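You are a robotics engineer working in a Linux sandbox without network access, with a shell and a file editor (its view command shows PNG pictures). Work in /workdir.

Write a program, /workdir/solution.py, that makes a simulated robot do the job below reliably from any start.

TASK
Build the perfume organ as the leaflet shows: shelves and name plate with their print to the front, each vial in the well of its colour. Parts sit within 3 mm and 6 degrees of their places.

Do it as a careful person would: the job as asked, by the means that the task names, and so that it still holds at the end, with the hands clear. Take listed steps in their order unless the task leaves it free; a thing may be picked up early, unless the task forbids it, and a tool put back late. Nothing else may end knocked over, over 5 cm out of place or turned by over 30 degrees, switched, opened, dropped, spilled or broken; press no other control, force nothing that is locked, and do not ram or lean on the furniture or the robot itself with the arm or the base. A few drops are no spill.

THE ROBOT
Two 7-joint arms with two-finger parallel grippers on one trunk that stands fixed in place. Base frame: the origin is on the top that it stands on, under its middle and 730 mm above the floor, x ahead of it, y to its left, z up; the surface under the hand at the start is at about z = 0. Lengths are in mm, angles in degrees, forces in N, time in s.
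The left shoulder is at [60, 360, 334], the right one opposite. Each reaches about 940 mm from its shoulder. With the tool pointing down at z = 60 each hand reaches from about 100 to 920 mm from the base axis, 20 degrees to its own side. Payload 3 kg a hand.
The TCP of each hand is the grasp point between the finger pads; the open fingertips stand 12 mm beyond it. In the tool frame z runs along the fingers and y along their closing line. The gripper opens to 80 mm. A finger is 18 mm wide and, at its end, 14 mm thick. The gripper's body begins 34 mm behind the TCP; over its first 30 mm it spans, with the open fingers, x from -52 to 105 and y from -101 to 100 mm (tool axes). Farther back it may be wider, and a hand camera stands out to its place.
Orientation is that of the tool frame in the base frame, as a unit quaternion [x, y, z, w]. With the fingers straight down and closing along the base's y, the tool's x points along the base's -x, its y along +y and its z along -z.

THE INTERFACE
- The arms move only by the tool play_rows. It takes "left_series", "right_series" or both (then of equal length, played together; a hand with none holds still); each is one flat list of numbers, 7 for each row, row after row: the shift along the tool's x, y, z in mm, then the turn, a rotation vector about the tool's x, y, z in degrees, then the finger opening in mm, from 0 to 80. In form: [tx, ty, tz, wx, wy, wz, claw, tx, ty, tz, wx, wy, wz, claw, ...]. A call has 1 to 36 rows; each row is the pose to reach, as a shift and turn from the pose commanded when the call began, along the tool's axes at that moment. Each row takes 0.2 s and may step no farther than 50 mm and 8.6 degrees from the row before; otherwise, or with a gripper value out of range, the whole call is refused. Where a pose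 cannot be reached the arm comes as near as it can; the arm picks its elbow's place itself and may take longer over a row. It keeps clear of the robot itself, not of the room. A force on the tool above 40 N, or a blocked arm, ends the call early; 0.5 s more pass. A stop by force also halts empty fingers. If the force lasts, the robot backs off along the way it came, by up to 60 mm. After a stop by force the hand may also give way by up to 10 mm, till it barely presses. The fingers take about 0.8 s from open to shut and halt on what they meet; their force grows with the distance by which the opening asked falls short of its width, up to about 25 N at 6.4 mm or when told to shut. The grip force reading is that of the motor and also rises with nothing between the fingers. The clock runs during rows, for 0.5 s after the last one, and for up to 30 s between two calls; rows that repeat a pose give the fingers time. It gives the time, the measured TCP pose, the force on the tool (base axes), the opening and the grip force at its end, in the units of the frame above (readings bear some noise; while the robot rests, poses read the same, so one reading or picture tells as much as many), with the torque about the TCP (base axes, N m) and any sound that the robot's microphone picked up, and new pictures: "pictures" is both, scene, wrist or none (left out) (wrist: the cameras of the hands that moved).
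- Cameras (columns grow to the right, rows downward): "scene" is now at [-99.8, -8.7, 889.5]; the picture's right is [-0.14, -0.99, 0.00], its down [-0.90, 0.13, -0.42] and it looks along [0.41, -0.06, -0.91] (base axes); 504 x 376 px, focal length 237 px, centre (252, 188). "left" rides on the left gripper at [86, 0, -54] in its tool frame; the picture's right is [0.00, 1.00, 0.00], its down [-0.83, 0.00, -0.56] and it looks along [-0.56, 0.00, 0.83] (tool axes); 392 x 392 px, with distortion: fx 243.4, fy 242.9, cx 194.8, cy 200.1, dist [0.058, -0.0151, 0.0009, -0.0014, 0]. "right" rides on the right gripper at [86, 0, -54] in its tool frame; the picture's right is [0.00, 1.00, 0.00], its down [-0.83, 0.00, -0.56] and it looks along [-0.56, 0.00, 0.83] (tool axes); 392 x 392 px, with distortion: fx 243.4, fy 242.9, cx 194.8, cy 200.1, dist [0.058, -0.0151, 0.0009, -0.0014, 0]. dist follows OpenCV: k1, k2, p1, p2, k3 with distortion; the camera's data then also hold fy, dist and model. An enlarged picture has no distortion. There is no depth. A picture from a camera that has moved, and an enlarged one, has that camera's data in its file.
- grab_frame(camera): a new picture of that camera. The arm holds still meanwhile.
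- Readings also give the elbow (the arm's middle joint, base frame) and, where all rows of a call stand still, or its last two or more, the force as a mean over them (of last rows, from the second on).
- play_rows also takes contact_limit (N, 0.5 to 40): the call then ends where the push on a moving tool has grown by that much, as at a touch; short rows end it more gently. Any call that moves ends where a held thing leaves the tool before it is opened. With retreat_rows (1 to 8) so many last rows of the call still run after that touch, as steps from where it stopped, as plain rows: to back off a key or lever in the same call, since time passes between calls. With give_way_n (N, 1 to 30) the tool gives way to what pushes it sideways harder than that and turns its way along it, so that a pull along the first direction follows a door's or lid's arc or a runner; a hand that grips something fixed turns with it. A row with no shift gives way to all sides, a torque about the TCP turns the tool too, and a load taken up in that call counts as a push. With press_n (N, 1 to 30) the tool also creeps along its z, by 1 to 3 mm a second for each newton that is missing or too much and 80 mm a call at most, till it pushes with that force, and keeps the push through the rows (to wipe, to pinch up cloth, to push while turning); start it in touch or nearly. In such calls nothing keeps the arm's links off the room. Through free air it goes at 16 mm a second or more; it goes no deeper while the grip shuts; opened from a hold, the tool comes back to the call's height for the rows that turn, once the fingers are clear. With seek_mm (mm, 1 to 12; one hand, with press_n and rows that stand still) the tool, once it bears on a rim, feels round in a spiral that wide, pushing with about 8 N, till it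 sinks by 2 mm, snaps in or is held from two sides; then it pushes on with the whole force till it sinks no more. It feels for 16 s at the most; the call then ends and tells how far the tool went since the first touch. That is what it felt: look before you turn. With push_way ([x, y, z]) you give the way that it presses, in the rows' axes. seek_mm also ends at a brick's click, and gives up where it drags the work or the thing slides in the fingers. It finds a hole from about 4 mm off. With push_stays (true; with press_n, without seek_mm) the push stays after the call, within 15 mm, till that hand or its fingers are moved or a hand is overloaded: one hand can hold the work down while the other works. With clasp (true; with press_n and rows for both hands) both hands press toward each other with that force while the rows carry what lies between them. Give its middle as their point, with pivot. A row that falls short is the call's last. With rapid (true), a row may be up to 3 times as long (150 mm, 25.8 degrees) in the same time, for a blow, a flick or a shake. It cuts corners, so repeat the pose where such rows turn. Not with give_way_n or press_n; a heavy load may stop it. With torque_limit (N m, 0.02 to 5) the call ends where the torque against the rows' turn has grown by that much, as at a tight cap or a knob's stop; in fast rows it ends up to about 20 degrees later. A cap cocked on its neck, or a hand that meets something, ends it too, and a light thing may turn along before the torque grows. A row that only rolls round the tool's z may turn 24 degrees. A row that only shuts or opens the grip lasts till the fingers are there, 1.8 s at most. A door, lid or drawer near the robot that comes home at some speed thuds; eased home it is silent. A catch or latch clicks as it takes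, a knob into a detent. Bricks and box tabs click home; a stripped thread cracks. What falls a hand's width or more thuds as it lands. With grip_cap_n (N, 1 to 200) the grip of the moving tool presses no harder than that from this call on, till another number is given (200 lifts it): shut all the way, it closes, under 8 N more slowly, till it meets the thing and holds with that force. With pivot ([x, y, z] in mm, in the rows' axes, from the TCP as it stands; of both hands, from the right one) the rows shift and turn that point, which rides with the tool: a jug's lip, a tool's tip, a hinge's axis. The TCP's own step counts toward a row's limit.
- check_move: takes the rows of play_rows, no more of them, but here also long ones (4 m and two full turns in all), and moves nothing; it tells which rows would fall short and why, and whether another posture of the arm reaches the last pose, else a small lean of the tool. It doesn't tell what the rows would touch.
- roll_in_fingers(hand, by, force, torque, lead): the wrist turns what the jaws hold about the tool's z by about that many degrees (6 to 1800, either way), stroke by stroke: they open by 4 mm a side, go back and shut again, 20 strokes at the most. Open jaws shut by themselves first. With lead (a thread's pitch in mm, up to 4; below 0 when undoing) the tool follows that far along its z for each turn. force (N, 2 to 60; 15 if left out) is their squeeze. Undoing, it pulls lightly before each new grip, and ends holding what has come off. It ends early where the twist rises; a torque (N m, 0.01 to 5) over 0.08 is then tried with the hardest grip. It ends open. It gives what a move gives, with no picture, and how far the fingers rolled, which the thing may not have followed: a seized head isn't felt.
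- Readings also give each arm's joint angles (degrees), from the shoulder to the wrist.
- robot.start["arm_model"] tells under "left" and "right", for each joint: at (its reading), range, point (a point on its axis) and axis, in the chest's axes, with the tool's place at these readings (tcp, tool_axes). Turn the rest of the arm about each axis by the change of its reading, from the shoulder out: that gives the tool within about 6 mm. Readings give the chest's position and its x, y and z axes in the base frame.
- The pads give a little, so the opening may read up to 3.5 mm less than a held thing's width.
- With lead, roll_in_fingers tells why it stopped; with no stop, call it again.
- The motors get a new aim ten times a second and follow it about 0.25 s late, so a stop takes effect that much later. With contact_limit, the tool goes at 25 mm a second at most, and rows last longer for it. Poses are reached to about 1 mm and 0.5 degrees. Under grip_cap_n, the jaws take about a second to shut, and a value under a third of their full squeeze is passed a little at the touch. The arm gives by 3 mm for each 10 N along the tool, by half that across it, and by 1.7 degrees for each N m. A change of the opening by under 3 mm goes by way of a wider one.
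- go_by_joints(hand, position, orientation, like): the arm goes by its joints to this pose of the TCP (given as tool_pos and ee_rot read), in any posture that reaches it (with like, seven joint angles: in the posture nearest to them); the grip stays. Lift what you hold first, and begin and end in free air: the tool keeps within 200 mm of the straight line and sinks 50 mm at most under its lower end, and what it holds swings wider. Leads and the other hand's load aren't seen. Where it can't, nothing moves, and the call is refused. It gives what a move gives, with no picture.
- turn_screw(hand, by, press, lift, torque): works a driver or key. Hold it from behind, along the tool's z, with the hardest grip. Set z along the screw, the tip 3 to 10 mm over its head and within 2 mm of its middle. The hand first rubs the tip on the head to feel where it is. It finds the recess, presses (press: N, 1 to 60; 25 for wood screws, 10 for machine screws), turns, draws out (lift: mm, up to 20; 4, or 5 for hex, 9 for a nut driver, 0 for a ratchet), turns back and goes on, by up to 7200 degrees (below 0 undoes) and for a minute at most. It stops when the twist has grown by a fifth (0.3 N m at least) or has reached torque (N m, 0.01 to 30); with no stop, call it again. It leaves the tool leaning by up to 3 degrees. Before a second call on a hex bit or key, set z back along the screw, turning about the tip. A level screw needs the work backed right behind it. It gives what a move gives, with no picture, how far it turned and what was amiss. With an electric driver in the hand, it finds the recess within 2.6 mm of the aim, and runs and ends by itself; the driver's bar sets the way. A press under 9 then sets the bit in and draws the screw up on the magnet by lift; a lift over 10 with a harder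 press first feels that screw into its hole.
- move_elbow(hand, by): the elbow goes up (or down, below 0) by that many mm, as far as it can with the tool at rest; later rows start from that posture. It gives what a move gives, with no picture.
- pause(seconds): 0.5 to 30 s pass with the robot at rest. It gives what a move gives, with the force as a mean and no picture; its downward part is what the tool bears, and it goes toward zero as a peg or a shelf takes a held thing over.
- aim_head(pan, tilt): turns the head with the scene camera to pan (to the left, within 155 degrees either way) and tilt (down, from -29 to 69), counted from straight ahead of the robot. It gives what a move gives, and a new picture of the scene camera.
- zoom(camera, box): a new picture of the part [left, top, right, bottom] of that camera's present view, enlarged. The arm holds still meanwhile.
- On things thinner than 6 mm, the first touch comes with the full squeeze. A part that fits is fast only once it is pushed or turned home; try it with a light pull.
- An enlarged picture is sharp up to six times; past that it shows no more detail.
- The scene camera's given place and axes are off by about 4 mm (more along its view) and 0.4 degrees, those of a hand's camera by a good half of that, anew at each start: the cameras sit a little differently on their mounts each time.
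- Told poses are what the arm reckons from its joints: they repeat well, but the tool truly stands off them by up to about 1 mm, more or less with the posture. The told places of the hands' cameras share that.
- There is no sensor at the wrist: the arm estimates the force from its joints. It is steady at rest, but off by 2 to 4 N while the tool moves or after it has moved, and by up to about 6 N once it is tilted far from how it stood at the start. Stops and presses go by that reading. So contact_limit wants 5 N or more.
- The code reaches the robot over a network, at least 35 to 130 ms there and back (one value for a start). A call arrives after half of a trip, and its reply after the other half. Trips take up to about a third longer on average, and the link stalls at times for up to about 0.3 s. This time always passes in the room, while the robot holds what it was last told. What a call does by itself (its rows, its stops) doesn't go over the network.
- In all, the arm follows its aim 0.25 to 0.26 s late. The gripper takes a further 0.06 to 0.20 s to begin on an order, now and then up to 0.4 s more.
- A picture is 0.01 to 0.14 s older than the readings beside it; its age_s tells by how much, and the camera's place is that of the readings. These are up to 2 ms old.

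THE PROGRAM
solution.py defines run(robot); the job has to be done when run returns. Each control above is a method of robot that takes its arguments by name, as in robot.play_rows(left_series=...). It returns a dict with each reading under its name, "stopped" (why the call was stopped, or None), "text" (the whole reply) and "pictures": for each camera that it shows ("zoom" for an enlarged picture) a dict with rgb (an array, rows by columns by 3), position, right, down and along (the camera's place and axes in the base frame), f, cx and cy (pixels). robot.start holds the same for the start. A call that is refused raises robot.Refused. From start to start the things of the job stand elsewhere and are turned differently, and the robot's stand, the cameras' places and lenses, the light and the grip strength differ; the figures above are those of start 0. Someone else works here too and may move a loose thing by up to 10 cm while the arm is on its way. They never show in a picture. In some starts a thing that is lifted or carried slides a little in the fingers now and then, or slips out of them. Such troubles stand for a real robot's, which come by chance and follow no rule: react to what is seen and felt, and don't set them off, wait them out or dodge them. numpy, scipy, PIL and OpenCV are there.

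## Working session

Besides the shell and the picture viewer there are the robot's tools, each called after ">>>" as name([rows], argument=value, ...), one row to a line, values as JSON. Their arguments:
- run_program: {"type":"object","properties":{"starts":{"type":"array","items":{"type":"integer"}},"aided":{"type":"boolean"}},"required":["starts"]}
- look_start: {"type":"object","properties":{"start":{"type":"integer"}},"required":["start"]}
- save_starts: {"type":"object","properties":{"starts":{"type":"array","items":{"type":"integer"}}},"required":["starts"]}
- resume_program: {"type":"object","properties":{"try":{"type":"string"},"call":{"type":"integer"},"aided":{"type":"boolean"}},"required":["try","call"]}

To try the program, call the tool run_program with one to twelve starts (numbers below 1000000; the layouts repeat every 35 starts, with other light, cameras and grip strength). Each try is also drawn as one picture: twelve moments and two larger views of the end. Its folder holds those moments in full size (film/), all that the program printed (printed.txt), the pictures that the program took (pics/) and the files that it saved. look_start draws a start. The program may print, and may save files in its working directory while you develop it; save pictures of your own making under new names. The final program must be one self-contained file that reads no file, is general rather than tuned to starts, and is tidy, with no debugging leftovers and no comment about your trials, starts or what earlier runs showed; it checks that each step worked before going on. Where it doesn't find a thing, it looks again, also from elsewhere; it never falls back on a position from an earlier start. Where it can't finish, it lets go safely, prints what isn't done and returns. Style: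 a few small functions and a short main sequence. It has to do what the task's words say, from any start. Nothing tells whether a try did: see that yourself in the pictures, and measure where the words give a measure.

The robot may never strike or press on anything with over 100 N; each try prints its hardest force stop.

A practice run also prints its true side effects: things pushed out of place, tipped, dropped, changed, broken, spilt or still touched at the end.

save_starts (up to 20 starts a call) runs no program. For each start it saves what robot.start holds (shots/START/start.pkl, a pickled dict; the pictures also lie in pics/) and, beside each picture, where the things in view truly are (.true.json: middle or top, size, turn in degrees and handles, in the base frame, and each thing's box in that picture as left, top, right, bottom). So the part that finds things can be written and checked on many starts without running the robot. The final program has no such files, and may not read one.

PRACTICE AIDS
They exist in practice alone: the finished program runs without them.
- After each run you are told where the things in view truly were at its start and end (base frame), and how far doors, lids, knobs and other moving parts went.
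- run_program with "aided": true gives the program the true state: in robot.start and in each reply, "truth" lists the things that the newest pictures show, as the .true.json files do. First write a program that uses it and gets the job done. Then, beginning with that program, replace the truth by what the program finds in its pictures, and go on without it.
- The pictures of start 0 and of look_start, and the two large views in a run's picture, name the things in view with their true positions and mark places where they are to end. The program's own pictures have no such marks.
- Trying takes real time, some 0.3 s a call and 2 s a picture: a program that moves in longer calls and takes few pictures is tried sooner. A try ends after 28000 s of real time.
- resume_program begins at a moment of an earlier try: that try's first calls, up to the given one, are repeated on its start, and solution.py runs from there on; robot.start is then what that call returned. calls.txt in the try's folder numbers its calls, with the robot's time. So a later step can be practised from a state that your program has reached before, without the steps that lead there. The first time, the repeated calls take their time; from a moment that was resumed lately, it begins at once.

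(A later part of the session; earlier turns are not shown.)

```bash
cd /workdir; ls; wc -l src/*.py; cat src/a_geometry.py src/b_kit.py
```

```text
dev
pics
runs
shots
solution.py
src
start0
  160 src/a_geometry.py
   78 src/b_kit.py
  147 src/c_fit.py
  124 src/d_search.py
  185 src/e_arm.py
  142 src/f_parts.py
  440 src/g_bench.py
 1276 total
"""Builds the perfume organ in the order of its leaflet.

Every part is a small solid model. It is found in the head camera's pictures by colour and outline, fitted
to the edges in a hand camera's pictures, carried to its place, and looked at again once it is let go.
Poses are 4 x 4 matrices; lengths are in mm and angles in degrees.
"""
import itertools
from dataclasses import dataclass, replace
from functools import cached_property, lru_cache

import cv2
import numpy as np
from scipy.ndimage import gaussian_filter1d, maximum_filter1d
from scipy.spatial.transform import Rotation


# ---------------------------------------------------------------- poses

def shift(x=0.0, y=0.0, z=0.0):
    pose = np.eye(4)
    pose[:3, 3] = x, y, z
    return pose


def turn(x=0.0, y=0.0, z=0.0):
    pose = np.eye(4)
    pose[:3, :3] = Rotation.from_rotvec([x, y, z], degrees=True).as_matrix()
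    return pose


def step(six):
    return shift(*six[:3]) @ turn(*six[3:])


def inv(pose):
    return np.linalg.inv(pose)


def between(a, b):
    """The shift and rotation vector that lead from pose a to pose b, in a's axes."""
    d = inv(a) @ b
    return np.r_[d[:3, 3], Rotation.from_matrix(d[:3, :3]).as_rotvec(degrees=True)]


def carry(pose, points):
    return points @ pose[:3, :3].T + pose[:3, 3]


def norm(v):
    return np.linalg.norm(v, axis=-1)


def unit(v):
    return v / np.maximum(norm(v), 1e-9)[..., None]


def heading(pose):
    return np.degrees(np.arctan2(pose[1, 0], pose[0, 0]))


def wrap(angle):
    return (angle + 180) % 360 - 180


def downward(yaw):
    """The tool pointing down, its camera on the side that yaw tells."""
    return turn(z=yaw) @ turn(x=180)


def straight(a, b, pitch=30.0, twist=7.0):
    """The poses on the straight way from a to b, a left out."""
    six = between(a, b)
    n = int(max(norm(six[:3]) / pitch, norm(six[3:]) / twist) + 0.999)
    return [a @ step(six * k / n) for k in range(1, n + 1)]


# ---------------------------------------------------------------- solids

def line(a, b, pitch=3.0):
    """Edge samples along a line: rows of point and direction."""
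    a, b = np.array(a, float), np.array(b, float)
    n = max(2, int(norm(b - a) / pitch))
    share = (np.arange(n)[:, None] + 0.75) / (n + 0.5)
    return np.hstack([a + share * (b - a), np.tile(unit(b - a), (n, 1))])


def loop(corners, pitch=3.0):
    return np.vstack([line(a, b, pitch) for a, b in zip(corners, np.roll(corners, -1, 0))])


def rectangle(x, y, z, half_x, half_y):
    return np.array([[x + i * half_x, y + j * half_y, z] for i, j in ((-1, -1), (1, -1), (1, 1), (-1, 1))])


def prism(corners, along, pitch=3.0):
    corners = np.array(corners, float)
    return np.vstack([loop(corners, pitch), loop(corners + along, pitch)]
                     + [line(c, c + along, pitch) for c in corners])


def circle(x, y, z, radius, n=24):
    a = np.arange(n) * 2 * np.pi / n
    c, s, o = np.cos(a), np.sin(a), np.zeros(n)
    return np.c_[x + radius * c, y + radius * s, z + o, -s, c, o]


class Shape:
    """Boxes (x0, x1, y0, y1, z0, z1) and upright rods (x, y, radius, z0, z1), with the edges that show on
    them and spots (point, normal, colour) that tell their colours."""

    def __init__(self, boxes=(), rods=(), edges=(), spots=()):
        self.boxes = np.array(boxes, float).reshape(-1, 3, 2)
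        self.rods = np.array(rods, float).reshape(-1, 5)
        self.edges = np.vstack([np.zeros((0, 6)), *edges])
        self.spots = np.vstack([np.zeros((0, 9)), *spots])
        around = [[[x - r, x + r], [y - r, y + r], [z0, z1]] for x, y, r, z0, z1 in self.rods]
        self.blocks = np.vstack([self.boxes, np.reshape(around, (-1, 3, 2))])
        self.corners = np.array([c for b in self.blocks for c in itertools.product(*b)])
        self.middle = (self.corners.min(0) + self.corners.max(0)) / 2

    @cached_property
    def wire(self):
        """Points along the edges of the solid's boxes and round its rods."""
        cages = [prism(rectangle(*b[:2].mean(1), b[2, 0], *np.ptp(b[:2], axis=1) / 2), (0, 0, np.ptp(b[2])), 6.0)
                 for b in self.boxes]
        rings = [circle(x, y, z, r, 16) for x, y, r, z0, z1 in self.rods for z in np.linspace(z0, z1, 4)]
        return np.vstack(cages + rings)[:, :3]

    def distance(self, points):
        """How far points lie outside the solid; below zero inside."""
        x, y, z = np.moveaxis(points, -1, 0)
        d = np.full(x.shape, np.inf)
        for (x0, x1), (y0, y1), (z0, z1) in self.boxes:
            d = np.minimum(d, np.max([x0 - x, x - x1, y0 - y, y - y1, z0 - z, z - z1], 0))
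        for x0, y0, r, z0, z1 in self.rods:
            d = np.minimum(d, np.max([np.hypot(x - x0, y - y0) - r, z0 - z, z - z1], 0))
        return d

    def outline(self, eye):
        """The edges, with the flanks of the rods as they show from the eye."""
        flanks = []
        for x, y, r, z0, z1 in self.rods:
            way = np.arctan2(eye[1] - y, eye[0] - x)
            half = np.arccos(min(1.0, r / np.hypot(eye[0] - x, eye[1] - y)))
            for a in (way - half, way + half):
                foot = x + r * np.cos(a), y + r * np.sin(a)
                flanks.append(line((*foot, z0 + 1), (*foot, z1 - 1), 2.0))
        return np.vstack([self.edges, *flanks])


def clearance(shape, pose, solids, enough=30.0):
    """The least gap between a solid and the other solids (shape, pose)."""
    least, box = enough, carry(pose, shape.corners)
    for other, place in solids:
        other_box = carry(place, other.corners)
        if max(*(box.min(0) - other_box.max(0)), *(other_box.min(0) - box.max(0))) < least:
            seen_from_other = inv(place) @ pose
            least = min(least, other.distance(carry(seen_from_other, shape.wire)).min(),
                        shape.distance(carry(inv(seen_from_other), other.wire)).min())
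    return least


# ---------------------------------------------------------------- the kit
# A part's frame: the origin under its middle, x to the right as seen from the front, y to the back, z up.

BASE_TOP, SLOT_FLOOR, SIDE_X, SIDE_Y, PLATE_Y, PLATE_FLOOR = 16.0, 6.0, 95.0, 16.0, -72.0, 7.0
STEP_Y, STEP_Z, PEG = (44.0, 0.0, -44.0), (82.0, 54.0, 26.0), 14.0
SHELF_TOP, WELL_X, WELL_FLOOR = 16.0, (-56.0, 0.0, 56.0), 6.0
VIAL_TOP, PLATE_TOP, TRAY_TOP = 68.0, 34.0, 12.0
LEAFLET = {"cream": ("yellow", "orange", "green"), "rose": ("pink", "purple", "white"),
           "teal": ("black", "red", "blue")}
COLOURS = {  # CIE Lab of a face that looks up, where the table is a grey of 170
    "table": (70, 0, 0), "tray": (59, 4, 15),
    "wood": (55, 6, 24), "walnut": (36, 4, 5), "slot": (14, 1, 1), "gold": (69, 2, 42), "enamel": (18, -4, 5),
    "cream": (82, -1, 11), "rose": (65, 19, 2), "teal": (39, -12, 2), "glass": (20, 9, 9),
    "yellow": (76, -2, 62), "orange": (55, 30, 47), "green": (57, -37, 30), "pink": (55, 42, -4), "white": (87, -1, 0),
    "purple": (38, 30, -36), "black": (22, 1, -1), "red": (46, 44, 25), "blue": (40, 11, -42)}
UP, FRONT, BACK = (0, 0, 1), (0, -1, 0), (0, 1, 0)


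def patch(colour, normal, xs, ys, zs):
    return np.array([[*point, *normal, *COLOURS[colour]] for point in itertools.product(xs, ys, zs)])


def belt(colour, radius, zs):
    return np.vstack([patch(colour, (x / radius, y / radius, 0), [x], [y], zs) for x, y in circle(0, 0, 0, radius, 8)[:, :2]])


def upright(x, y, z, half_x, half_z):
    return rectangle(x, z, y, half_x, half_z)[:, [0, 2, 1]]


def base_shape():
    slots = [rectangle(x, SIDE_Y, BASE_TOP, 4.5, 66.45) for x in (-SIDE_X, SIDE_X)]
    slots.append(rectangle(0, PLATE_Y, BASE_TOP, 70.45, 3.45))
    return Shape(boxes=[(-115, 115, -92, 92, 0, BASE_TOP)],
                 edges=[prism(rectangle(0, 0, 0, 114.9, 91.9), (0, 0, BASE_TOP), 5.0), *map(loop, slots)],
                 spots=[patch("walnut", UP, (0, -108, -55, 55, 108), (0, -85, 85), [BASE_TOP]),
                        patch("slot", UP, (-SIDE_X, SIDE_X), (-40, 16, 72), [BASE_TOP]),
                        patch("slot", UP, (-60, -20, 20, 60), [PLATE_Y], [BASE_TOP])])


def side_shape():
    steps = list(zip(STEP_Y, STEP_Z))
    profile = [(-4, -66, 0), (-4, 66, 0)] + [(-4, y + d, z) for y, z in steps for d in (22, -22)]
    return Shape(boxes=[(-4, 4, y - 22, 66, 0, z) for y, z in steps],
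                 rods=[(0, y, 3.5, z, z + PEG - 2.5) for y, z in steps], edges=[prism(profile, (8, 0, 0), 2.5)],
                 spots=[patch("wood", UP, [0], (y - 14, y + 14), [z]) for y, z in steps]
                 + [patch("wood", (x / 4, 0, 0), [x], [y], (15, z - 5)) for y, z in steps for x in (-4, 4)])


def shelf_shape(colour):
    rims = [circle(x, 0, SHELF_TOP, 14.3) for x in WELL_X] + [circle(x, 0, SHELF_TOP, 4.25, 12) for x in (-95, 95)]
    prints = [loop(upright(x, -21, 7.85, 22.1, 5.1), 4.0) for x in WELL_X]
    wells = list(zip(WELL_X, LEAFLET[colour]))
    return Shape(boxes=[(-108, 108, -21, 21, 0.5, SHELF_TOP)],
                 edges=[prism(rectangle(0, 0, 0.5, 108, 21), (0, 0, SHELF_TOP - 0.5), 4.0), *rims, *prints],
                 spots=[patch(colour, UP, (28, -28, -80, 80, -103, 103), (-14, 14), [SHELF_TOP]),
                        patch(colour, BACK, WELL_X, [21], [8])]
                 + [patch(hue, FRONT, [x], [-21], [8]) for x, hue in wells]
                 + [patch(hue, UP, [x], [0], [SHELF_TOP - 5]) for x, hue in wells])


def vial_shape(colour):
    rings = ((1.2, 13.35), (9, 13.7), (43, 13.7), (52.2, 10.55), (67, 10.55), (VIAL_TOP, 9.5))
    return Shape(rods=[(0, 0, 13.7, 1, 44), (0, 0, 10.55, 52.2, 67)], edges=[circle(0, 0, z, r, 32) for z, r in rings],
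                 spots=[patch(colour, UP, (-4.5, 4.5), (-4.5, 4.5), [VIAL_TOP]), belt(colour, 10.55, [60]),
                        belt(colour, 13.7, [36]), belt("glass", 13.0, [46.5])])


def plate_shape():
    ends = [line((x, -2, PLATE_TOP), (x, 2, PLATE_TOP), 0.6) for x in (-69.8, 69.8)]
    xs = (0, -64, -43, -21, 21, 43, 64)
    return Shape(boxes=[(-70, 70, -3, 3, 0, PLATE_TOP)],
                 edges=[prism(rectangle(0, 0, 0, 69.8, 2.85), (0, 0, PLATE_TOP), 2.0), *ends,
                        loop(upright(0, -3, 22, 68.3, 10.7))],
                 spots=[patch("gold", UP, xs, [0], [PLATE_TOP]), patch("gold", BACK, xs, [3], [22]),
                        patch("enamel", FRONT, xs, [-3], (15, 28.5))])
```

```bash
cd /workdir; cat src/c_fit.py src/d_search.py
```

```text
# ---------------------------------------------------------------- fitting a solid to the edges in pictures

def sample(image, pixels):
    at = (pixels - 0.5).astype(np.float32).reshape(len(pixels), -1, 2)
    return cv2.remap(image, at, None, cv2.INTER_LINEAR, borderMode=cv2.BORDER_REPLICATE).reshape(*pixels.shape[:-1], -1)


class View:
    """A picture without distortion and the pose of its camera (x right, y down, z along)."""

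    def __init__(self, picture):
        self.rgb = picture["rgb"].astype(np.float32)
        self.f, self.centre = picture["f"], np.array([picture["cx"], picture["cy"]])
        self.size = np.array(self.rgb.shape[1::-1])
        self.pose = shift(*picture["position"])
        self.pose[:3, :3] = Rotation.from_matrix(np.array([picture[k] for k in ("right", "down", "along")]).T).as_matrix()

    @property
    def eye(self):
        return self.pose[:3, 3]

    def pixels(self, points):
        p = (points - self.eye) @ self.pose[:3, :3]
        return self.f * p[..., :2] / np.maximum(p[..., 2:], 1.0) + self.centre

    def shows(self, pixels, margin=3):
        return ((pixels > margin) & (pixels < self.size - margin)).all(-1)


class Camera:
    def __init__(self, robot, name, picture):
        self.robot, self.name, self.whole = robot, name, View(picture)

    def enlarge(self, pose, points, margin=14):
        """A new picture of the part of the view that holds the points, the camera being at about that pose, and
        the readings that come with it."""
        self.whole.pose, size = pose, self.whole.size
        pixels = np.clip(self.whole.pixels(points), 0, size)
        half = size * np.clip(((np.ptp(pixels, axis=0) / 2 + margin) / size).max(), 1 / 12, 0.5)
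        middle = np.clip((pixels.min(0) + pixels.max(0)) / 2, half, size - half)
        reply = self.robot.zoom(camera=self.name, box=[float(v) for v in (*(middle - half), *(middle + half))])
        return View(reply["pictures"]["zoom"]), reply


def spread(shifts, turns):
    """The covariance of a pose whose shifts and turns are in doubt by that much."""
    return np.diag(np.r_[np.ones(3) * shifts, np.ones(3) * turns] ** 2)


def in_sight(points, eye, solids):
    """Which points no solid (shape, pose) hides from the eye."""
    rays = points[:, None] + unit(eye - points)[:, None] * np.r_[1.2, 2.5:20:2.5, 20:220:4.0][:, None]
    seen = np.ones(len(points), bool)
    for shape, pose in solids:
        local = carry(inv(pose), rays)
        near = ((local > shape.corners.min(0)) & (local < shape.corners.max(0))).all(-1)
        near &= norm(rays - points[:, None]) < norm(eye - points)[:, None] - 25
        seen[np.nonzero(near)[0][shape.distance(local[near]) < -0.05]] = False
    return seen


def telling_edges(shape, pose, view, solids):
    """The solid's edge samples that show in the view on their own: their places on it, pixels and directions."""
    outline = shape.outline(carry(inv(pose), view.eye))
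    points = carry(pose, outline[:, :3])
    keep = view.shows(view.pixels(points))
    keep[keep] = in_sight(points[keep], view.eye, [(shape, pose), *solids])
    outline, points = outline[keep], points[keep]
    at = view.pixels(points)
    along = unit(view.pixels(points + 0.1 * outline[:, 3:] @ pose[:3, :3].T) - at)
    lengthwise, across = (np.abs(((at - at[:, None]) * way[:, None]).sum(2)) for way in (along, along[:, ::-1] * [1, -1]))
    near = (lengthwise < 2.7 * view.f / norm(points - view.eye)[:, None]) & (norm(points - points[:, None]) > 4)
    crowded = (near & (across > 0.8) & (across < 3.5) & (np.abs(along @ along.T) > 0.98)).any(1)
    keep = ~crowded & (points[:, 2] > min(TRAY_TOP + 0.5, carry(pose, shape.corners)[:, 2].max() - 3))
    return outline[keep, :3], at[keep], along[keep]


class Scan:
    """The contrast across each edge sample of a solid, and how the samples move with its pose."""

    def __init__(self, shape, pose, view, solids, reach_mm):
        self.local, self.at, along = telling_edges(shape, pose, view, solids)
        self.view, self.across = view, along[:, ::-1] * [1, -1]
        self.scale = view.f / norm(carry(pose, shape.middle) - view.eye)
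        self.reach = int(np.clip(reach_mm * self.scale, 5, 90))
        about = shift(*shape.middle)
        self.slopes = np.array([self.moved(pose @ about @ step(1e-2 * e) @ inv(about)) for e in np.eye(6)]).T * 1e2
        if len(self.at):
            offsets = np.arange(-self.reach, self.reach + 1)[:, None, None] * self.across[:, None, None]
            strip = sample(view.rgb, self.at[:, None, None] + offsets + np.arange(-2, 3)[:, None] * along[:, None, None])
            self.change = norm(gaussian_filter1d(strip.mean(2), 1.0, axis=1, order=1))
            self.contrast = self.change / (self.change + 1.5 + 0.03 * gaussian_filter1d(strip.mean((2, 3)), 2.0, axis=1))

    def moved(self, pose):
        return ((self.view.pixels(carry(pose, self.local)) - self.at) * self.across).sum(1)

    def agreement(self, sixes, blur):
        """The summed contrast under the samples for each of many small steps of the pose."""
        spread = gaussian_filter1d(maximum_filter1d(self.contrast, 2 * int(blur) + 1, axis=1), max(blur, 0.5), axis=1)
        index = np.clip(np.rint(sixes @ self.slopes.T).astype(int) + self.reach, 0, 2 * self.reach)
        return spread[np.arange(len(spread)), index].sum(1)

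    def nearest_edges(self):
        """Offset (px) and contrast of the best edge close to each sample."""
        c, rows = self.change, np.arange(len(self.change))
        peak = (c[:, 1:-1] >= c[:, :-2]) & (c[:, 1:-1] > c[:, 2:])
        offsets = np.arange(1 - self.reach, self.reach)
        k = np.argmax(peak * self.contrast[:, 1:-1] / (1 + (offsets / 3.0) ** 2), 1) + 1
        a, b, d = c[rows, k - 1], c[rows, k], c[rows, k + 1]
        return k - self.reach + 0.5 * (a - d) / np.minimum(a - 2 * b + d, -1e-6), self.contrast[rows, k] * peak[rows, k - 1]


def fit(shape, guess, views, doubt, solids=()):
    """The pose near the guess at which the solid's edges lie on those in the views, and the share of them that do.
    doubt is the covariance of the guess, in the solid's axes about its middle."""
    about = shift(*shape.middle)
    rng = np.random.default_rng(0)
    sigma = np.sqrt(np.diag(doubt))
    reach = 2.5 * (sigma[:3].max() + np.radians(sigma[3:].max()) * norm(shape.corners - shape.middle).max())
    scans = [s for s in (Scan(shape, guess, v, solids, reach) for v in views) if len(s.at)]
    if sum(len(s.at) for s in scans) < 12:
        return guess, 0.0
    trust = np.linalg.inv(doubt)
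    six, cloud = np.zeros(6), doubt * 1.5
    for _ in range(7):
        sixes = np.vstack([six, rng.multivariate_normal(six, cloud, 1500)])
        blurs = [0.25 * np.sqrt(np.mean((s.slopes @ cloud * s.slopes).sum(1))) for s in scans]
        score = sum(s.agreement(sixes, b) for s, b in zip(scans, blurs)) - 0.5 * (sixes @ trust * sixes).sum(1)
        best = sixes[np.argsort(-score)[:40]]
        six, cloud = best[:10].mean(0), np.cov(best.T) + cloud * 0.02
    for tolerance in (2.5, 1.5, 1.0):
        pose = guess @ about @ step(six) @ inv(about)
        scans = [s for s in (Scan(shape, pose, v, solids, 0) for v in views) if len(s.at)]
        if not scans:
            return guess, 0.0
        slopes = np.vstack([s.slopes for s in scans])
        offsets, contrast = np.hstack([s.nearest_edges() for s in scans])
        change = np.zeros(6)
        for _ in range(8):
            miss = offsets - slopes @ change
            weight = contrast ** 2 / (1 + (miss / tolerance) ** 2) ** 2
            change = np.linalg.solve(slopes.T * weight @ slopes + trust, slopes.T * weight @ offsets - trust @ six)
        six = six + change
    close = np.abs(miss) < 1.0 + 0.25 * np.mean([s.scale for s in scans])
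    return guess @ about @ step(six) @ inv(about), float(np.mean(close & (contrast > 0.3)))


# ---------------------------------------------------------------- searching the table for a part

FAR, NEAR, WIDE = 660, 20, 540


def to_lab(rgb):
    return cv2.cvtColor(np.clip(rgb / 255, 0, 1).astype(np.float32), cv2.COLOR_RGB2Lab)


def tint(lab):
    """Colours in a space where shade changes the first number alone."""
    light = lab[..., :1] + 16
    return np.concatenate([30 * np.log(light), 70 * lab[..., 1:] / light], -1)


class Plan(View):
    """Pictures of the table from one place, redrawn at 1 mm a pixel as if the camera looked straight down."""

    def __init__(self, views):
        x, y, z = views[0].eye
        super().__init__(dict(rgb=np.full((FAR - NEAR, 2 * WIDE, 3), 170.0), position=(x, y, z), right=(0, -1, 0),
                              down=(-1, 0, 0), along=(0, 0, -1), f=z, cx=WIDE - y, cy=FAR - x))
        rows, columns = np.indices(self.rgb.shape[:2]) + 0.5
        table = np.dstack([FAR - rows, WIDE - columns, 0 * rows])
        for view in views:
            pixels = view.pixels(table)
            shown = view.shows(pixels, 1)
            rgb = sample(view.rgb, pixels)[shown]
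            grey = rgb[(np.ptp(rgb, axis=1) < 0.2 * rgb.max(1)) & (rgb.sum(1) > np.percentile(rgb.sum(1), 40))]
            self.rgb[shown] = rgb * 170 / np.median(grey, axis=0)
        self.grid = table[30::3, 40:-40:3].reshape(-1, 3)
        self.tints = tint(to_lab(cv2.GaussianBlur(self.rgb, (0, 0), 1.0)))
        slopes = cv2.Sobel(self.tints, -1, 1, 0) + 1j * cv2.Sobel(self.tints, -1, 0, 1)
        twice = (slopes ** 2).sum(2)
        twice /= np.abs(twice) + 50
        self.grain = cv2.GaussianBlur(np.dstack([twice.real, twice.imag]).astype(np.float32), (0, 0), 1.5)

    def bare(self, points, height=0.0):
        """Whether the bare table, or a bare tray at its height, shows at all these points."""
        pixels = self.pixels(points * [1, 1, 0] + [0, 0, height])
        off = np.abs(sample(self.tints, pixels) - tint(np.array(COLOURS["tray" if height else "table"], float))).max(1) > 6.5
        return self.shows(pixels).all() and off.mean() < (0.01 if height else 0.04)

    def colour_match(self, spots, pose, moves):
        """How well the spots that face the camera have their colours (0 to 1), for each shift of the pose."""
        points, normals = carry(pose, spots[:, :3]) + moves[:, None], spots[:, 3:6] @ pose[:3, :3].T
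        facing = np.clip(4 * unit(self.eye - points[:, 0]) @ normals.T - 0.4, 0, 1)
        expected = tint(spots[:, 6:]) - np.outer(1 - np.clip(normals[:, 2], 0, 1), [10, 0, 0])
        seen, hue = sample(self.tints, self.pixels(points)), expected * [0, 1, 1]
        paler = np.clip(((seen - expected) * hue).sum(2) / ((hue ** 2).sum(1) + 1), -0.22, 0.1)
        miss = ((seen - expected - paler[..., None] * hue) ** 2).sum(2)
        return (facing / (1 + miss / 80)).sum(1) / (facing.sum(1) + 1e-6)

    def edge_match(self, edges, pose, moves):
        """How well level edges lie along the picture's edges (-1 to 1), for each shift of the pose."""
        x, y, _ = (edges[:, 3:] @ pose[:3, :3].T).T
        grain = sample(self.grain, self.pixels(carry(pose, edges[:, :3]) + moves[:, None]))
        return (grain * np.c_[x * x - y * y, -2 * x * y]).sum(2).mean(1)

    def guesses(self, shape, rest):
        """Scores and likely poses of a solid that lies in the resting pose, somewhere and somehow turned."""
        on_top = lambda rows: in_sight(carry(rest, rows[:, :3]) + [0, 0, 5], np.array([0, 0, 3000.0]), [(shape, rest)])
        edges = shape.edges[(np.abs(shape.edges[:, 3:] @ rest[2, :3]) < 0.5) & on_top(shape.edges)]
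        edges, spots = edges[np.linspace(0, len(edges) - 1, 48).astype(int)], shape.spots[on_top(shape.spots)]
        anchor = spots[[np.argmax(spots[:, :3] @ rest[2, :3] + 1000 * spots[:, 3:6] @ rest[2, :3])]]
        rest = shift(*-carry(rest, anchor[0, :3])[:2]) @ rest
        match = np.hstack([self.colour_match(anchor, rest, some) for some in np.array_split(self.grid, 4)])
        moves = self.grid[np.argsort(-match)[:np.clip((match > 0.55).sum(), 200, 12000)]]
        for yaw in range(0, 360, 3) if len(shape.boxes) or rest[2, 2] < 0.9 else [-90]:
            pose = turn(z=yaw) @ rest
            colour = self.colour_match(spots, pose, moves)
            keep = np.argsort(-colour)[:len(moves) // 3]
            score = colour[keep] + self.edge_match(edges, pose, moves[keep])
            yield from ((score[k], shift(*moves[keep[k]]) @ pose) for k in np.argsort(-score)[:40])

    def judge(self, shape, guess, doubt, solids):
        """The fitted pose and its merit, which is 0 unless both its edges and its colours show."""
        pose, share = fit(shape, guess, [self], doubt, solids)
        spots = spots_in_sight(shape, pose, self, solids)
        colour = self.colour_match(spots, pose, np.zeros((1, 3)))[0] if len(spots) else 0
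        return (share + colour + hue_match(shape, pose, [self], solids)) * (share > 0.5 and colour > 0.35), pose

    def search(self, shape, rest, doubt, solids):
        """Judges the likeliest poses of a solid that is not where the other solids are."""
        tried = []
        for _, guess in sorted(self.guesses(shape, rest), key=lambda g: -g[0])[:1500]:
            inside = carry(guess, shape.blocks.mean(2))
            if len(tried) < 8 and all(norm(between(guess, other)) > 10 for other in tried) \
                    and all(other.distance(carry(inv(pose), inside)).min() > 1 for other, pose in solids):
                tried.append(guess)
                merit, pose = self.judge(shape, guess, doubt, solids)
                yield merit * (clearance(shape, pose, solids) > -6), pose

    def locate(self, shape, rests, doubt, solids, before=None):
        """The pose of a solid, or None. The pose it had before stands unless another fits clearly better."""
        merit = 0 if before is None else self.judge(shape, before, spread(3, 1), solids)[0]
        found = [(1.12 * merit, before if merit else None)]
        for rest in rests:
            found += self.search(shape, rest, doubt, solids)
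            merit, pose = max(found, key=lambda judged: judged[0])
            if merit > 1.55:
                break
        return pose


def spots_in_sight(shape, pose, view, solids):
    points, normals = carry(pose, shape.spots[:, :3]), shape.spots[:, 3:6] @ pose[:3, :3].T
    facing = (unit(view.eye - points) * normals).sum(1) > 0.2
    return shape.spots[facing & view.shows(view.pixels(points))
                       & in_sight(points + 5.5 * normals, view.eye, [(shape, pose), *solids])]


def hue_match(shape, pose, views, solids):
    """How far the hues differ from spot to spot as they should; glare and a colour cast do not change its sign."""
    matches = []
    for view in views:
        spots = spots_in_sight(shape, pose, view, solids)
        if len(spots):
            pixels = view.pixels(carry(pose, spots[:, :3]))[:, None] + [[0, 0], [1, 0], [-1, 0], [0, 1], [0, -1]]
            seen, meant = (v[:, 1:] - v[:, 1:].mean(0) for v in (tint(to_lab(sample(view.rgb, pixels)).mean(1)), tint(spots[:, 6:])))
            matches.append((seen * meant).sum() / ((meant ** 2).sum() + 2000))
    return np.mean(matches or [0])
```

```bash
cd /workdir; cat src/e_arm.py src/f_parts.py
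```

```text
# ---------------------------------------------------------------- the arms

WRIST, LENS = np.array([[0, 0, -220], [86, 0, -54]])  # in the tool's frame


class Trouble(Exception):
    """A step did not go as planned."""


@lru_cache(maxsize=None)
def hand_shape(gap):
    """The hand in the tool's frame, with its fingers, body, motor, camera and wrist."""
    g = gap / 2
    finger = [(-9, 9, g, g + 14.5, -6, 12), (-10, 10, g + 5, g + 20, -14, -6), (-10.5, 10.5, g + 5, g + 26, -34, -14)]
    other = [(x0, x1, -y1, -y0, z0, z1) for x0, x1, y0, y1, z0, z1 in finger]
    return Shape(boxes=finger + other + [(-19, 19, -95, 95, -45, -34), (-22, 22, -101, 101, -110, -45),
                                         (-52, -22, -17, 17, -82, -45), (72, 108, -22, 22, -84, -48),
                                         (22, 80, -12, 12, -105, -65)], rods=[(0, 0, 46, -300, -95)])


def pad_shape(gap):
    """Those edges of the two finger pads that show sharply in the hand's camera."""
    edges = [((8.9, 1, 9.3), (8.9, 8.5, 9.3)), ((8.9, 9.5, 8.3), (8.9, 9.5, -5.8)), ((8.9, 8.5, -5.8), (8.9, 0, -5.8)),
             ((8.9, 0, -5.8), (-8.9, 0, -5.8)), ((-8.9, 0, -5.8), (-8.9, 7.5, -5.8))]
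    return Shape(boxes=[(-8.8, 8.8, y, y + 9, -5.7, 9) for y in (-gap / 2 - 9, gap / 2)],
                 edges=[line(*(np.array(e) + [0, gap / 2, 0]) * [1, s, 1], 0.6) for e in edges for s in (-1, 1)])


class Chain:
    """The joints of an arm, to tell beforehand how freely it reaches a pose."""

    def __init__(self, start, name):
        model = start["arm_model"][name]
        self.at = np.radians(model["at"])
        self.low, self.high = np.radians(model["range"]).T
        self.points, self.axes = np.add(model["point"], start["chest position"]), unit(np.array(model["axis"]))
        self.tool = shift(*np.add(model["tcp"], start["chest position"]))
        self.tool[:3, :3] = np.transpose(model["tool_axes"])

    def forward(self, joints):
        """The tool's pose and how it moves with each joint."""
        links = [np.eye(4)]
        for point, spin in zip(self.points, Rotation.from_rotvec(self.axes * (joints - self.at)[:, None]).as_matrix()):
            link = shift(*(point - spin @ point))
            link[:3, :3] = spin
            links.append(links[-1] @ link)
        pose, links = links[-1] @ self.tool, np.array(links[:-1])
        points, axes = (np.einsum("kij,kj->ki", links[:, :3, :3], v) for v in (self.points, self.axes))
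        return pose, np.vstack([np.cross(axes, pose[:3, 3] - points - links[:, :3, 3]).T / 300, axes.T])

    def solve(self, goal, joints, rounds):
        """The joints for the goal, and how far (degrees) they stay from their limits; below zero if out of reach."""
        for k in range(rounds):
            pose, slopes = self.forward(joints)
            miss = np.r_[(goal - pose)[:3, 3] / 300, Rotation.from_matrix(goal[:3, :3] @ pose[:3, :3].T).as_rotvec()]
            back = slopes.T @ np.linalg.inv(slopes @ slopes.T + 1e-4 * np.eye(6))
            urge = 0.02 / np.maximum(self.high - joints, 0.05) ** 2 - 0.02 / np.maximum(joints - self.low, 0.05) ** 2
            urge = np.clip(urge + joints * [0, 0, 0.1, 0, 0.2, 0, 0], -0.2, 0.2) * (k < rounds - 3)
            change = back @ miss - urge + back @ slopes @ urge
            joints = np.clip(joints + change / max(1, 2 * np.abs(change).max()), self.low, self.high)
        margin = np.degrees(np.minimum(joints - self.low, self.high - joints).min())
        return joints, margin if norm(miss) < 0.005 else -300 * norm(miss)

    def ease_at(self, goal):
        """The joints' margin at the goal and on the way up from it."""
        x, y, _ = goal[:3, 3] - self.points[0]
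        seeds = [np.r_[np.arctan2(y, x) * self.axes[0, 2], np.radians([10, 0, 130, 0, 40, roll])] for roll in (-150, 60)]
        joints, ease = max((self.solve(goal, seed, 24) for seed in seeds), key=lambda found: found[1])
        return min(ease, self.solve(shift(z=85) @ goal, joints, 12)[1]) if ease > 0 else ease

    def ease_along(self, poses, joints):
        least = np.inf
        for pose in poses:
            joints, margin = self.solve(pose, joints, 6)
            if (least := min(least, margin)) < 0:
                break
        return least

    def arc(self, a, b, laps):
        """Poses from a to b, the wrist going round the shoulder and the tool turning so many laps more than it has to."""
        (ra, wa), (rb, wb) = ((np.hypot(x, y), np.arctan2(y, x)) for x, y, _ in (carry(p, WRIST) - self.points[0] for p in (a, b)))
        yaw = wrap(heading(b) - heading(a)) + 360 * laps
        lean = between(a, turn(z=-yaw) @ b)[3:]
        n = int(max(norm([ra - rb, max(ra, rb) * (wa - wb), (a - b)[2, 3]]) / 38, (abs(yaw) + norm(lean)) / 7.5)) + 1
        poses = []
        for t in np.arange(1, n + 1) / n:
            r, w, ahead, _, z = np.r_[ra, wa, a[:3, 3]] * (1 - t) + np.r_[rb, wb, b[:3, 3]] * t
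            pose = turn(z=yaw * t) @ a @ turn(*lean * t)
            x, y, _ = self.points[0] + [r * np.cos(w), r * np.sin(w), 0] - pose[:3, :3] @ WRIST
            pose[:3, 3] = min(x, max(ahead, 450)), y, z
            poses += straight([a, *poses][-1], pose, 48, 8.3)
        return poses or [b]


class Arm:
    def __init__(self, robot, name):
        self.robot, self.name, self.chain = robot, name, Chain(robot.start, name)
        self.opening, self.load = 80.0, None
        self.read(robot.start)
        self.aim = self.pose
        self.camera = Camera(robot, name, robot.start["pictures"][name])
        self.mount = inv(self.pose) @ self.camera.whole.pose
        self.shoulder = self.chain.points[0]

    @property
    def rest(self):
        """Where the hand is out of the head camera's way; with a load it stays over the table."""
        outward = np.sign(self.shoulder[1])
        if not self.load:
            return shift(220, 800 * outward, 420) @ downward(180 + 60 * outward)
        x, y, _ = self.aim[:3, 3] - self.shoulder
        pose = turn(z=-np.degrees(np.arctan2(y, x))) @ self.aim
        pose[:3, 3] = 470 - pose[0, :3] @ WRIST / 2, 380 * outward, 230
        return pose

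    @property
    def holds(self):
        return bool(self.load) and abs(self.gap - self.load.grip.width) < 3.8

    @property
    def solid(self):
        return hand_shape(self.gap), self.pose

    def read(self, reply):
        self.pose = shift(*reply[self.name + "_tool_pos"])
        self.pose[:3, :3] = Rotation.from_quat(reply[self.name + "_ee_rot"]).as_matrix()
        self.gap, self.force = reply[self.name + "_finger_gap"], np.array(reply[self.name + "_ft_force"])
        self.joints = np.radians(reply[self.name + "_joint angles"])
        if self.load:
            self.load.part.pose = self.pose @ self.load.hold

    def rows(self, poses):
        series, last = [], np.zeros(3)
        for pose in poses:
            six = between(self.aim, pose)
            last = min((six[3:] + 360 * k * unit(six[3:]) for k in (-1, 0, 1)), key=lambda spin: norm(spin - last))
            series += [*six[:3], *last, self.opening]
        return {self.name + "_series": [float(v) for v in series]}

    def play(self, poses, opening=None, **options):
        """Runs through the poses; returns why it stopped early, if it did."""
        self.opening = self.opening if opening is None else opening
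        while poses:
            n = len(list(itertools.takewhile(lambda p: norm(between(self.aim, p)[3:]) < 160, poses[:36])))
            reply = self.robot.play_rows(**self.rows(poses[:n]), **options)
            self.read(reply)
            miss = between(poses[n - 1], self.pose)
            if reply["stopped"] or norm(miss) > 25:
                self.aim = self.pose
                return reply["stopped"] or f"the {self.name} arm falls short"
            self.aim, poses = poses[n - 1] @ step(miss * (0.5 if norm(miss) < 1.5 else 1.0)), poses[n:]
        return None

    def follow(self, poses, **options):
        if why := self.play(poses, **options):
            raise Trouble(why)

    def glide(self, goal, pitch=30.0, **options):
        return self.play(straight(self.aim, goal, pitch, pitch / 4.3) + [goal], **options)

    def grip(self, opening):
        self.play([self.aim] * 2, opening)

    def reaches(self, poses):
        poses = poses[:-1][::len(poses) // 30 + 1] + poses[-1:]
        return "every row is in reach" in self.robot.check_move(**self.rows(poses))["text"]

    def look(self, points):
        """A picture of the points. The camera's axes are told more finely than the tool's, so they are kept."""
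        view, reply = self.camera.enlarge(self.pose @ self.mount, points)
        self.read(reply)
        self.pose[:3, :3] = view.pose[:3, :3] @ self.mount[:3, :3].T
        view.pose = self.pose @ self.mount
        return view

    def calibrate(self):
        """Finds where the camera truly sits on the hand, from where the finger pads show."""
        self.grip(70.0)
        pads = pad_shape(self.gap)
        views = [self.look(carry(self.pose, corners * 1.1)) for corners in np.split(pads.corners, 2)]
        seen, share = fit(pads, self.pose, views, spread(2.5, 0.03))
        if share > 0.4:
            self.mount[:3, 3] = (inv(seen) @ self.pose @ self.mount)[:3, 3]


# ---------------------------------------------------------------- the parts, their places and how to hold them

@dataclass(eq=False)
class Grip:
    pose: np.ndarray  # of the tool, in the part's frame
    width: float
    opening: float
    cost: float = 0.0
    corner: np.ndarray = None  # of the part, that enters a slot first; x points out of the part
    righting: float = 0.0  # the share of a part's tilt that the closing fingers take away
    homing: bool = True  # whether it serves to put the part in its place, or only to move it to a bare spot

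    def stance(self, pose):
        """The part's pose once the fingers have closed on it."""
        roll = np.degrees(np.arctan2(pose[2, 1], pose[2, 2]))
        return pose @ shift(z=SHELF_TOP / 2) @ turn(x=-roll * self.righting) @ shift(z=-SHELF_TOP / 2)

    def upon(self, pose):
        return self.stance(pose) @ self.pose


@dataclass(eq=False)
class Part:
    name: str
    shape: Shape
    place: np.ndarray  # in the base's frame
    grips: list = ()
    rests_on: tuple = ()
    depth: float = 0.0  # how far it sinks into or onto what it rests on before it is let go
    entry: tuple = (0, 0, 0, 0, 0, 0)  # where it is let go, seen from its place
    slant: tuple = (0, 0)  # of its way down, which keeps it off its neighbours and its place in sight
    rests: tuple = (shift(z=8),)  # how it may lie about
    roll: float = 1.5  # how far it may then be tipped about its x
    two_faced: bool = False  # whether its colours alone tell its front from its back
    pose: np.ndarray = None
    done: bool = False
    attempts: tuple = ()  # the arms and grips that have failed to get it
    placed_with: tuple = None  # the arm and the grip

    @property
    def solid(self):
        return self.shape, self.pose

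    @property
    def corners(self):
        return carry(self.pose, self.shape.corners)

    @property
    def seat(self):
        """Its place, as the things that it rests on stand now."""
        seats = [under.pose @ inv(under.place) @ self.place for under in self.rests_on]
        if len(seats) == 1:
            return seats[0]
        a, b = (carry(seat, np.array([x, 0, 0])) for seat, x in zip(seats, (-SIDE_X, SIDE_X)))
        return shift(*(a + b) / 2) @ turn(z=np.degrees(np.arctan2(*(b - a)[1::-1])))

    @property
    def goal(self):
        return self.seat @ step(self.entry)

    def above(self, height):
        return shift(z=height) @ self.goal @ shift(*np.multiply(self.slant, height - self.depth - 3))

    @property
    def seated(self):
        miss = between(*(pose @ shift(*self.shape.middle) for pose in (self.seat, self.pose)))
        return norm(miss[:3]) < 3 and norm(miss[3:6 if len(self.shape.boxes) else 5]) < 6


@dataclass(eq=False)
class Load:
    part: Part
    grip: Grip
    tries: int = 0

    @property
    def hold(self):
        """The part's pose in the tool's frame."""
        return inv(self.grip.pose)


def base_grips():
    """The open fingertips just short of one of its edges, to push it; the hand upright or leaning over it."""
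    return [Grip(turn(z=edge) @ shift(half + off, aside, height) @ turn(y=-lean) @ downward(yaw), 80, 80, lean / 15)
            for edge, half in ((0, 115), (90, 92), (180, 115), (270, 92)) for aside in (0, -30, 30, -60, 60)
            for off, height, lean in ((14, 19, 0), (10, 22, 23)) for yaw in (0, 180)]


def side_grips():
    return [Grip(shift(0, 33, STEP_Z[0] - 7) @ downward(yaw) @ turn(y=lean), 8, 24, cost + abs(lean) / 8,
                 shift(y=66) @ turn(z=90))
            for yaw, cost in ((90, 0), (-90, 2)) for lean in (0, -20, 20)]


def shelf_grips():
    """With a finger in each of two wells; or across the shelf, which then hides its place from the camera."""
    return [Grip(shift(x, 0, SHELF_TOP + 3) @ downward(yaw), 27.4, 41.5, cost)
            for x in (-28, 28) for yaw, cost in ((-90, 0), (90, 2))] \
        + [Grip(shift(x, 0, SHELF_TOP + 2) @ downward(yaw) @ turn(y=lean), 42, 54, 6 + abs(lean) / 8 + abs(x) / 15,
                righting=0.6, homing=False)
           for x in (0, -45, 45, -85, 85) for yaw in (0, 180) for lean in (0, -20, 20, -40, 40)]


def vial_grips():
    return [Grip(shift(z=VIAL_TOP - 5) @ downward(yaw) @ turn(y=lean), 21, 34, abs(lean) / 5 + abs(aside) ** 0.5)
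            for lean in (0, 25) for aside in (0, -20, 20, -55, 55, 90) for yaw in (aside - 90, aside + 90)]


def plate_grips():
    """By one end, with the hand leaning out past the vials."""
    return [Grip(end @ shift(-4, 0, PLATE_TOP + 2) @ downward(180) @ turn(y=34), 6, 16, 0, end)
            for end in (turn(z=yaw) @ shift(x=70) for yaw in (0, 180))]


def make_kit():
    """The parts in the leaflet's order. The name plate is let go half in and tipped forward, and slides home."""
    base = Part("base", base_shape(), np.eye(4), base_grips(), rests=(np.eye(4),), done=True)
    sides = [Part(f"{name} side", side_shape(), shift(x, SIDE_Y, SLOT_FLOOR), side_grips(), (base,), 10,
                  slant=(-np.sign(x) / 2, 0), rests=(shift(z=4),))
             for name, x in (("left", -SIDE_X), ("right", SIDE_X))]
    shelves = [Part(f"{colour} shelf", shelf_shape(colour), shift(0, SIDE_Y + y, SLOT_FLOOR + z), shelf_grips(), sides, PEG,
                    slant=(0, -0.35), roll=10, two_faced=True)
               for colour, y, z in zip(LEAFLET, STEP_Y, STEP_Z)]
    vials = [Part(f"{colour} vial", vial_shape(colour), shelf.place @ shift(x, 0, WELL_FLOOR), vial_grips(), (shelf,), 10)
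             for shelf, colours in zip(shelves, LEAFLET.values()) for colour, x in zip(colours, WELL_X)]
    plate = Part("name plate", plate_shape(), shift(0, PLATE_Y, PLATE_FLOOR), plate_grips(), (base,), 4,
                 entry=(0, 0.2, 5, 12, 0, 0), rests=(shift(z=4),))
    return [base, *sides, *shelves, *vials, plate]


def joined(parts):
    """One solid of parts that sit at their places."""
    shapes = [(part.shape, part.place[:3, 3]) for part in parts]
    return Shape(np.vstack([s.boxes + at[:, None] for s, at in shapes]),
                 np.vstack([s.rods + [x, y, 0, z, z] for s, (x, y, z) in shapes]),
                 [s.edges + np.pad(at, (0, 3)) for s, at in shapes], [s.spots + np.pad(at, (0, 6)) for s, at in shapes])


def level(pose):
    return shift(*pose[:3, 3]) @ turn(z=heading(pose))
```

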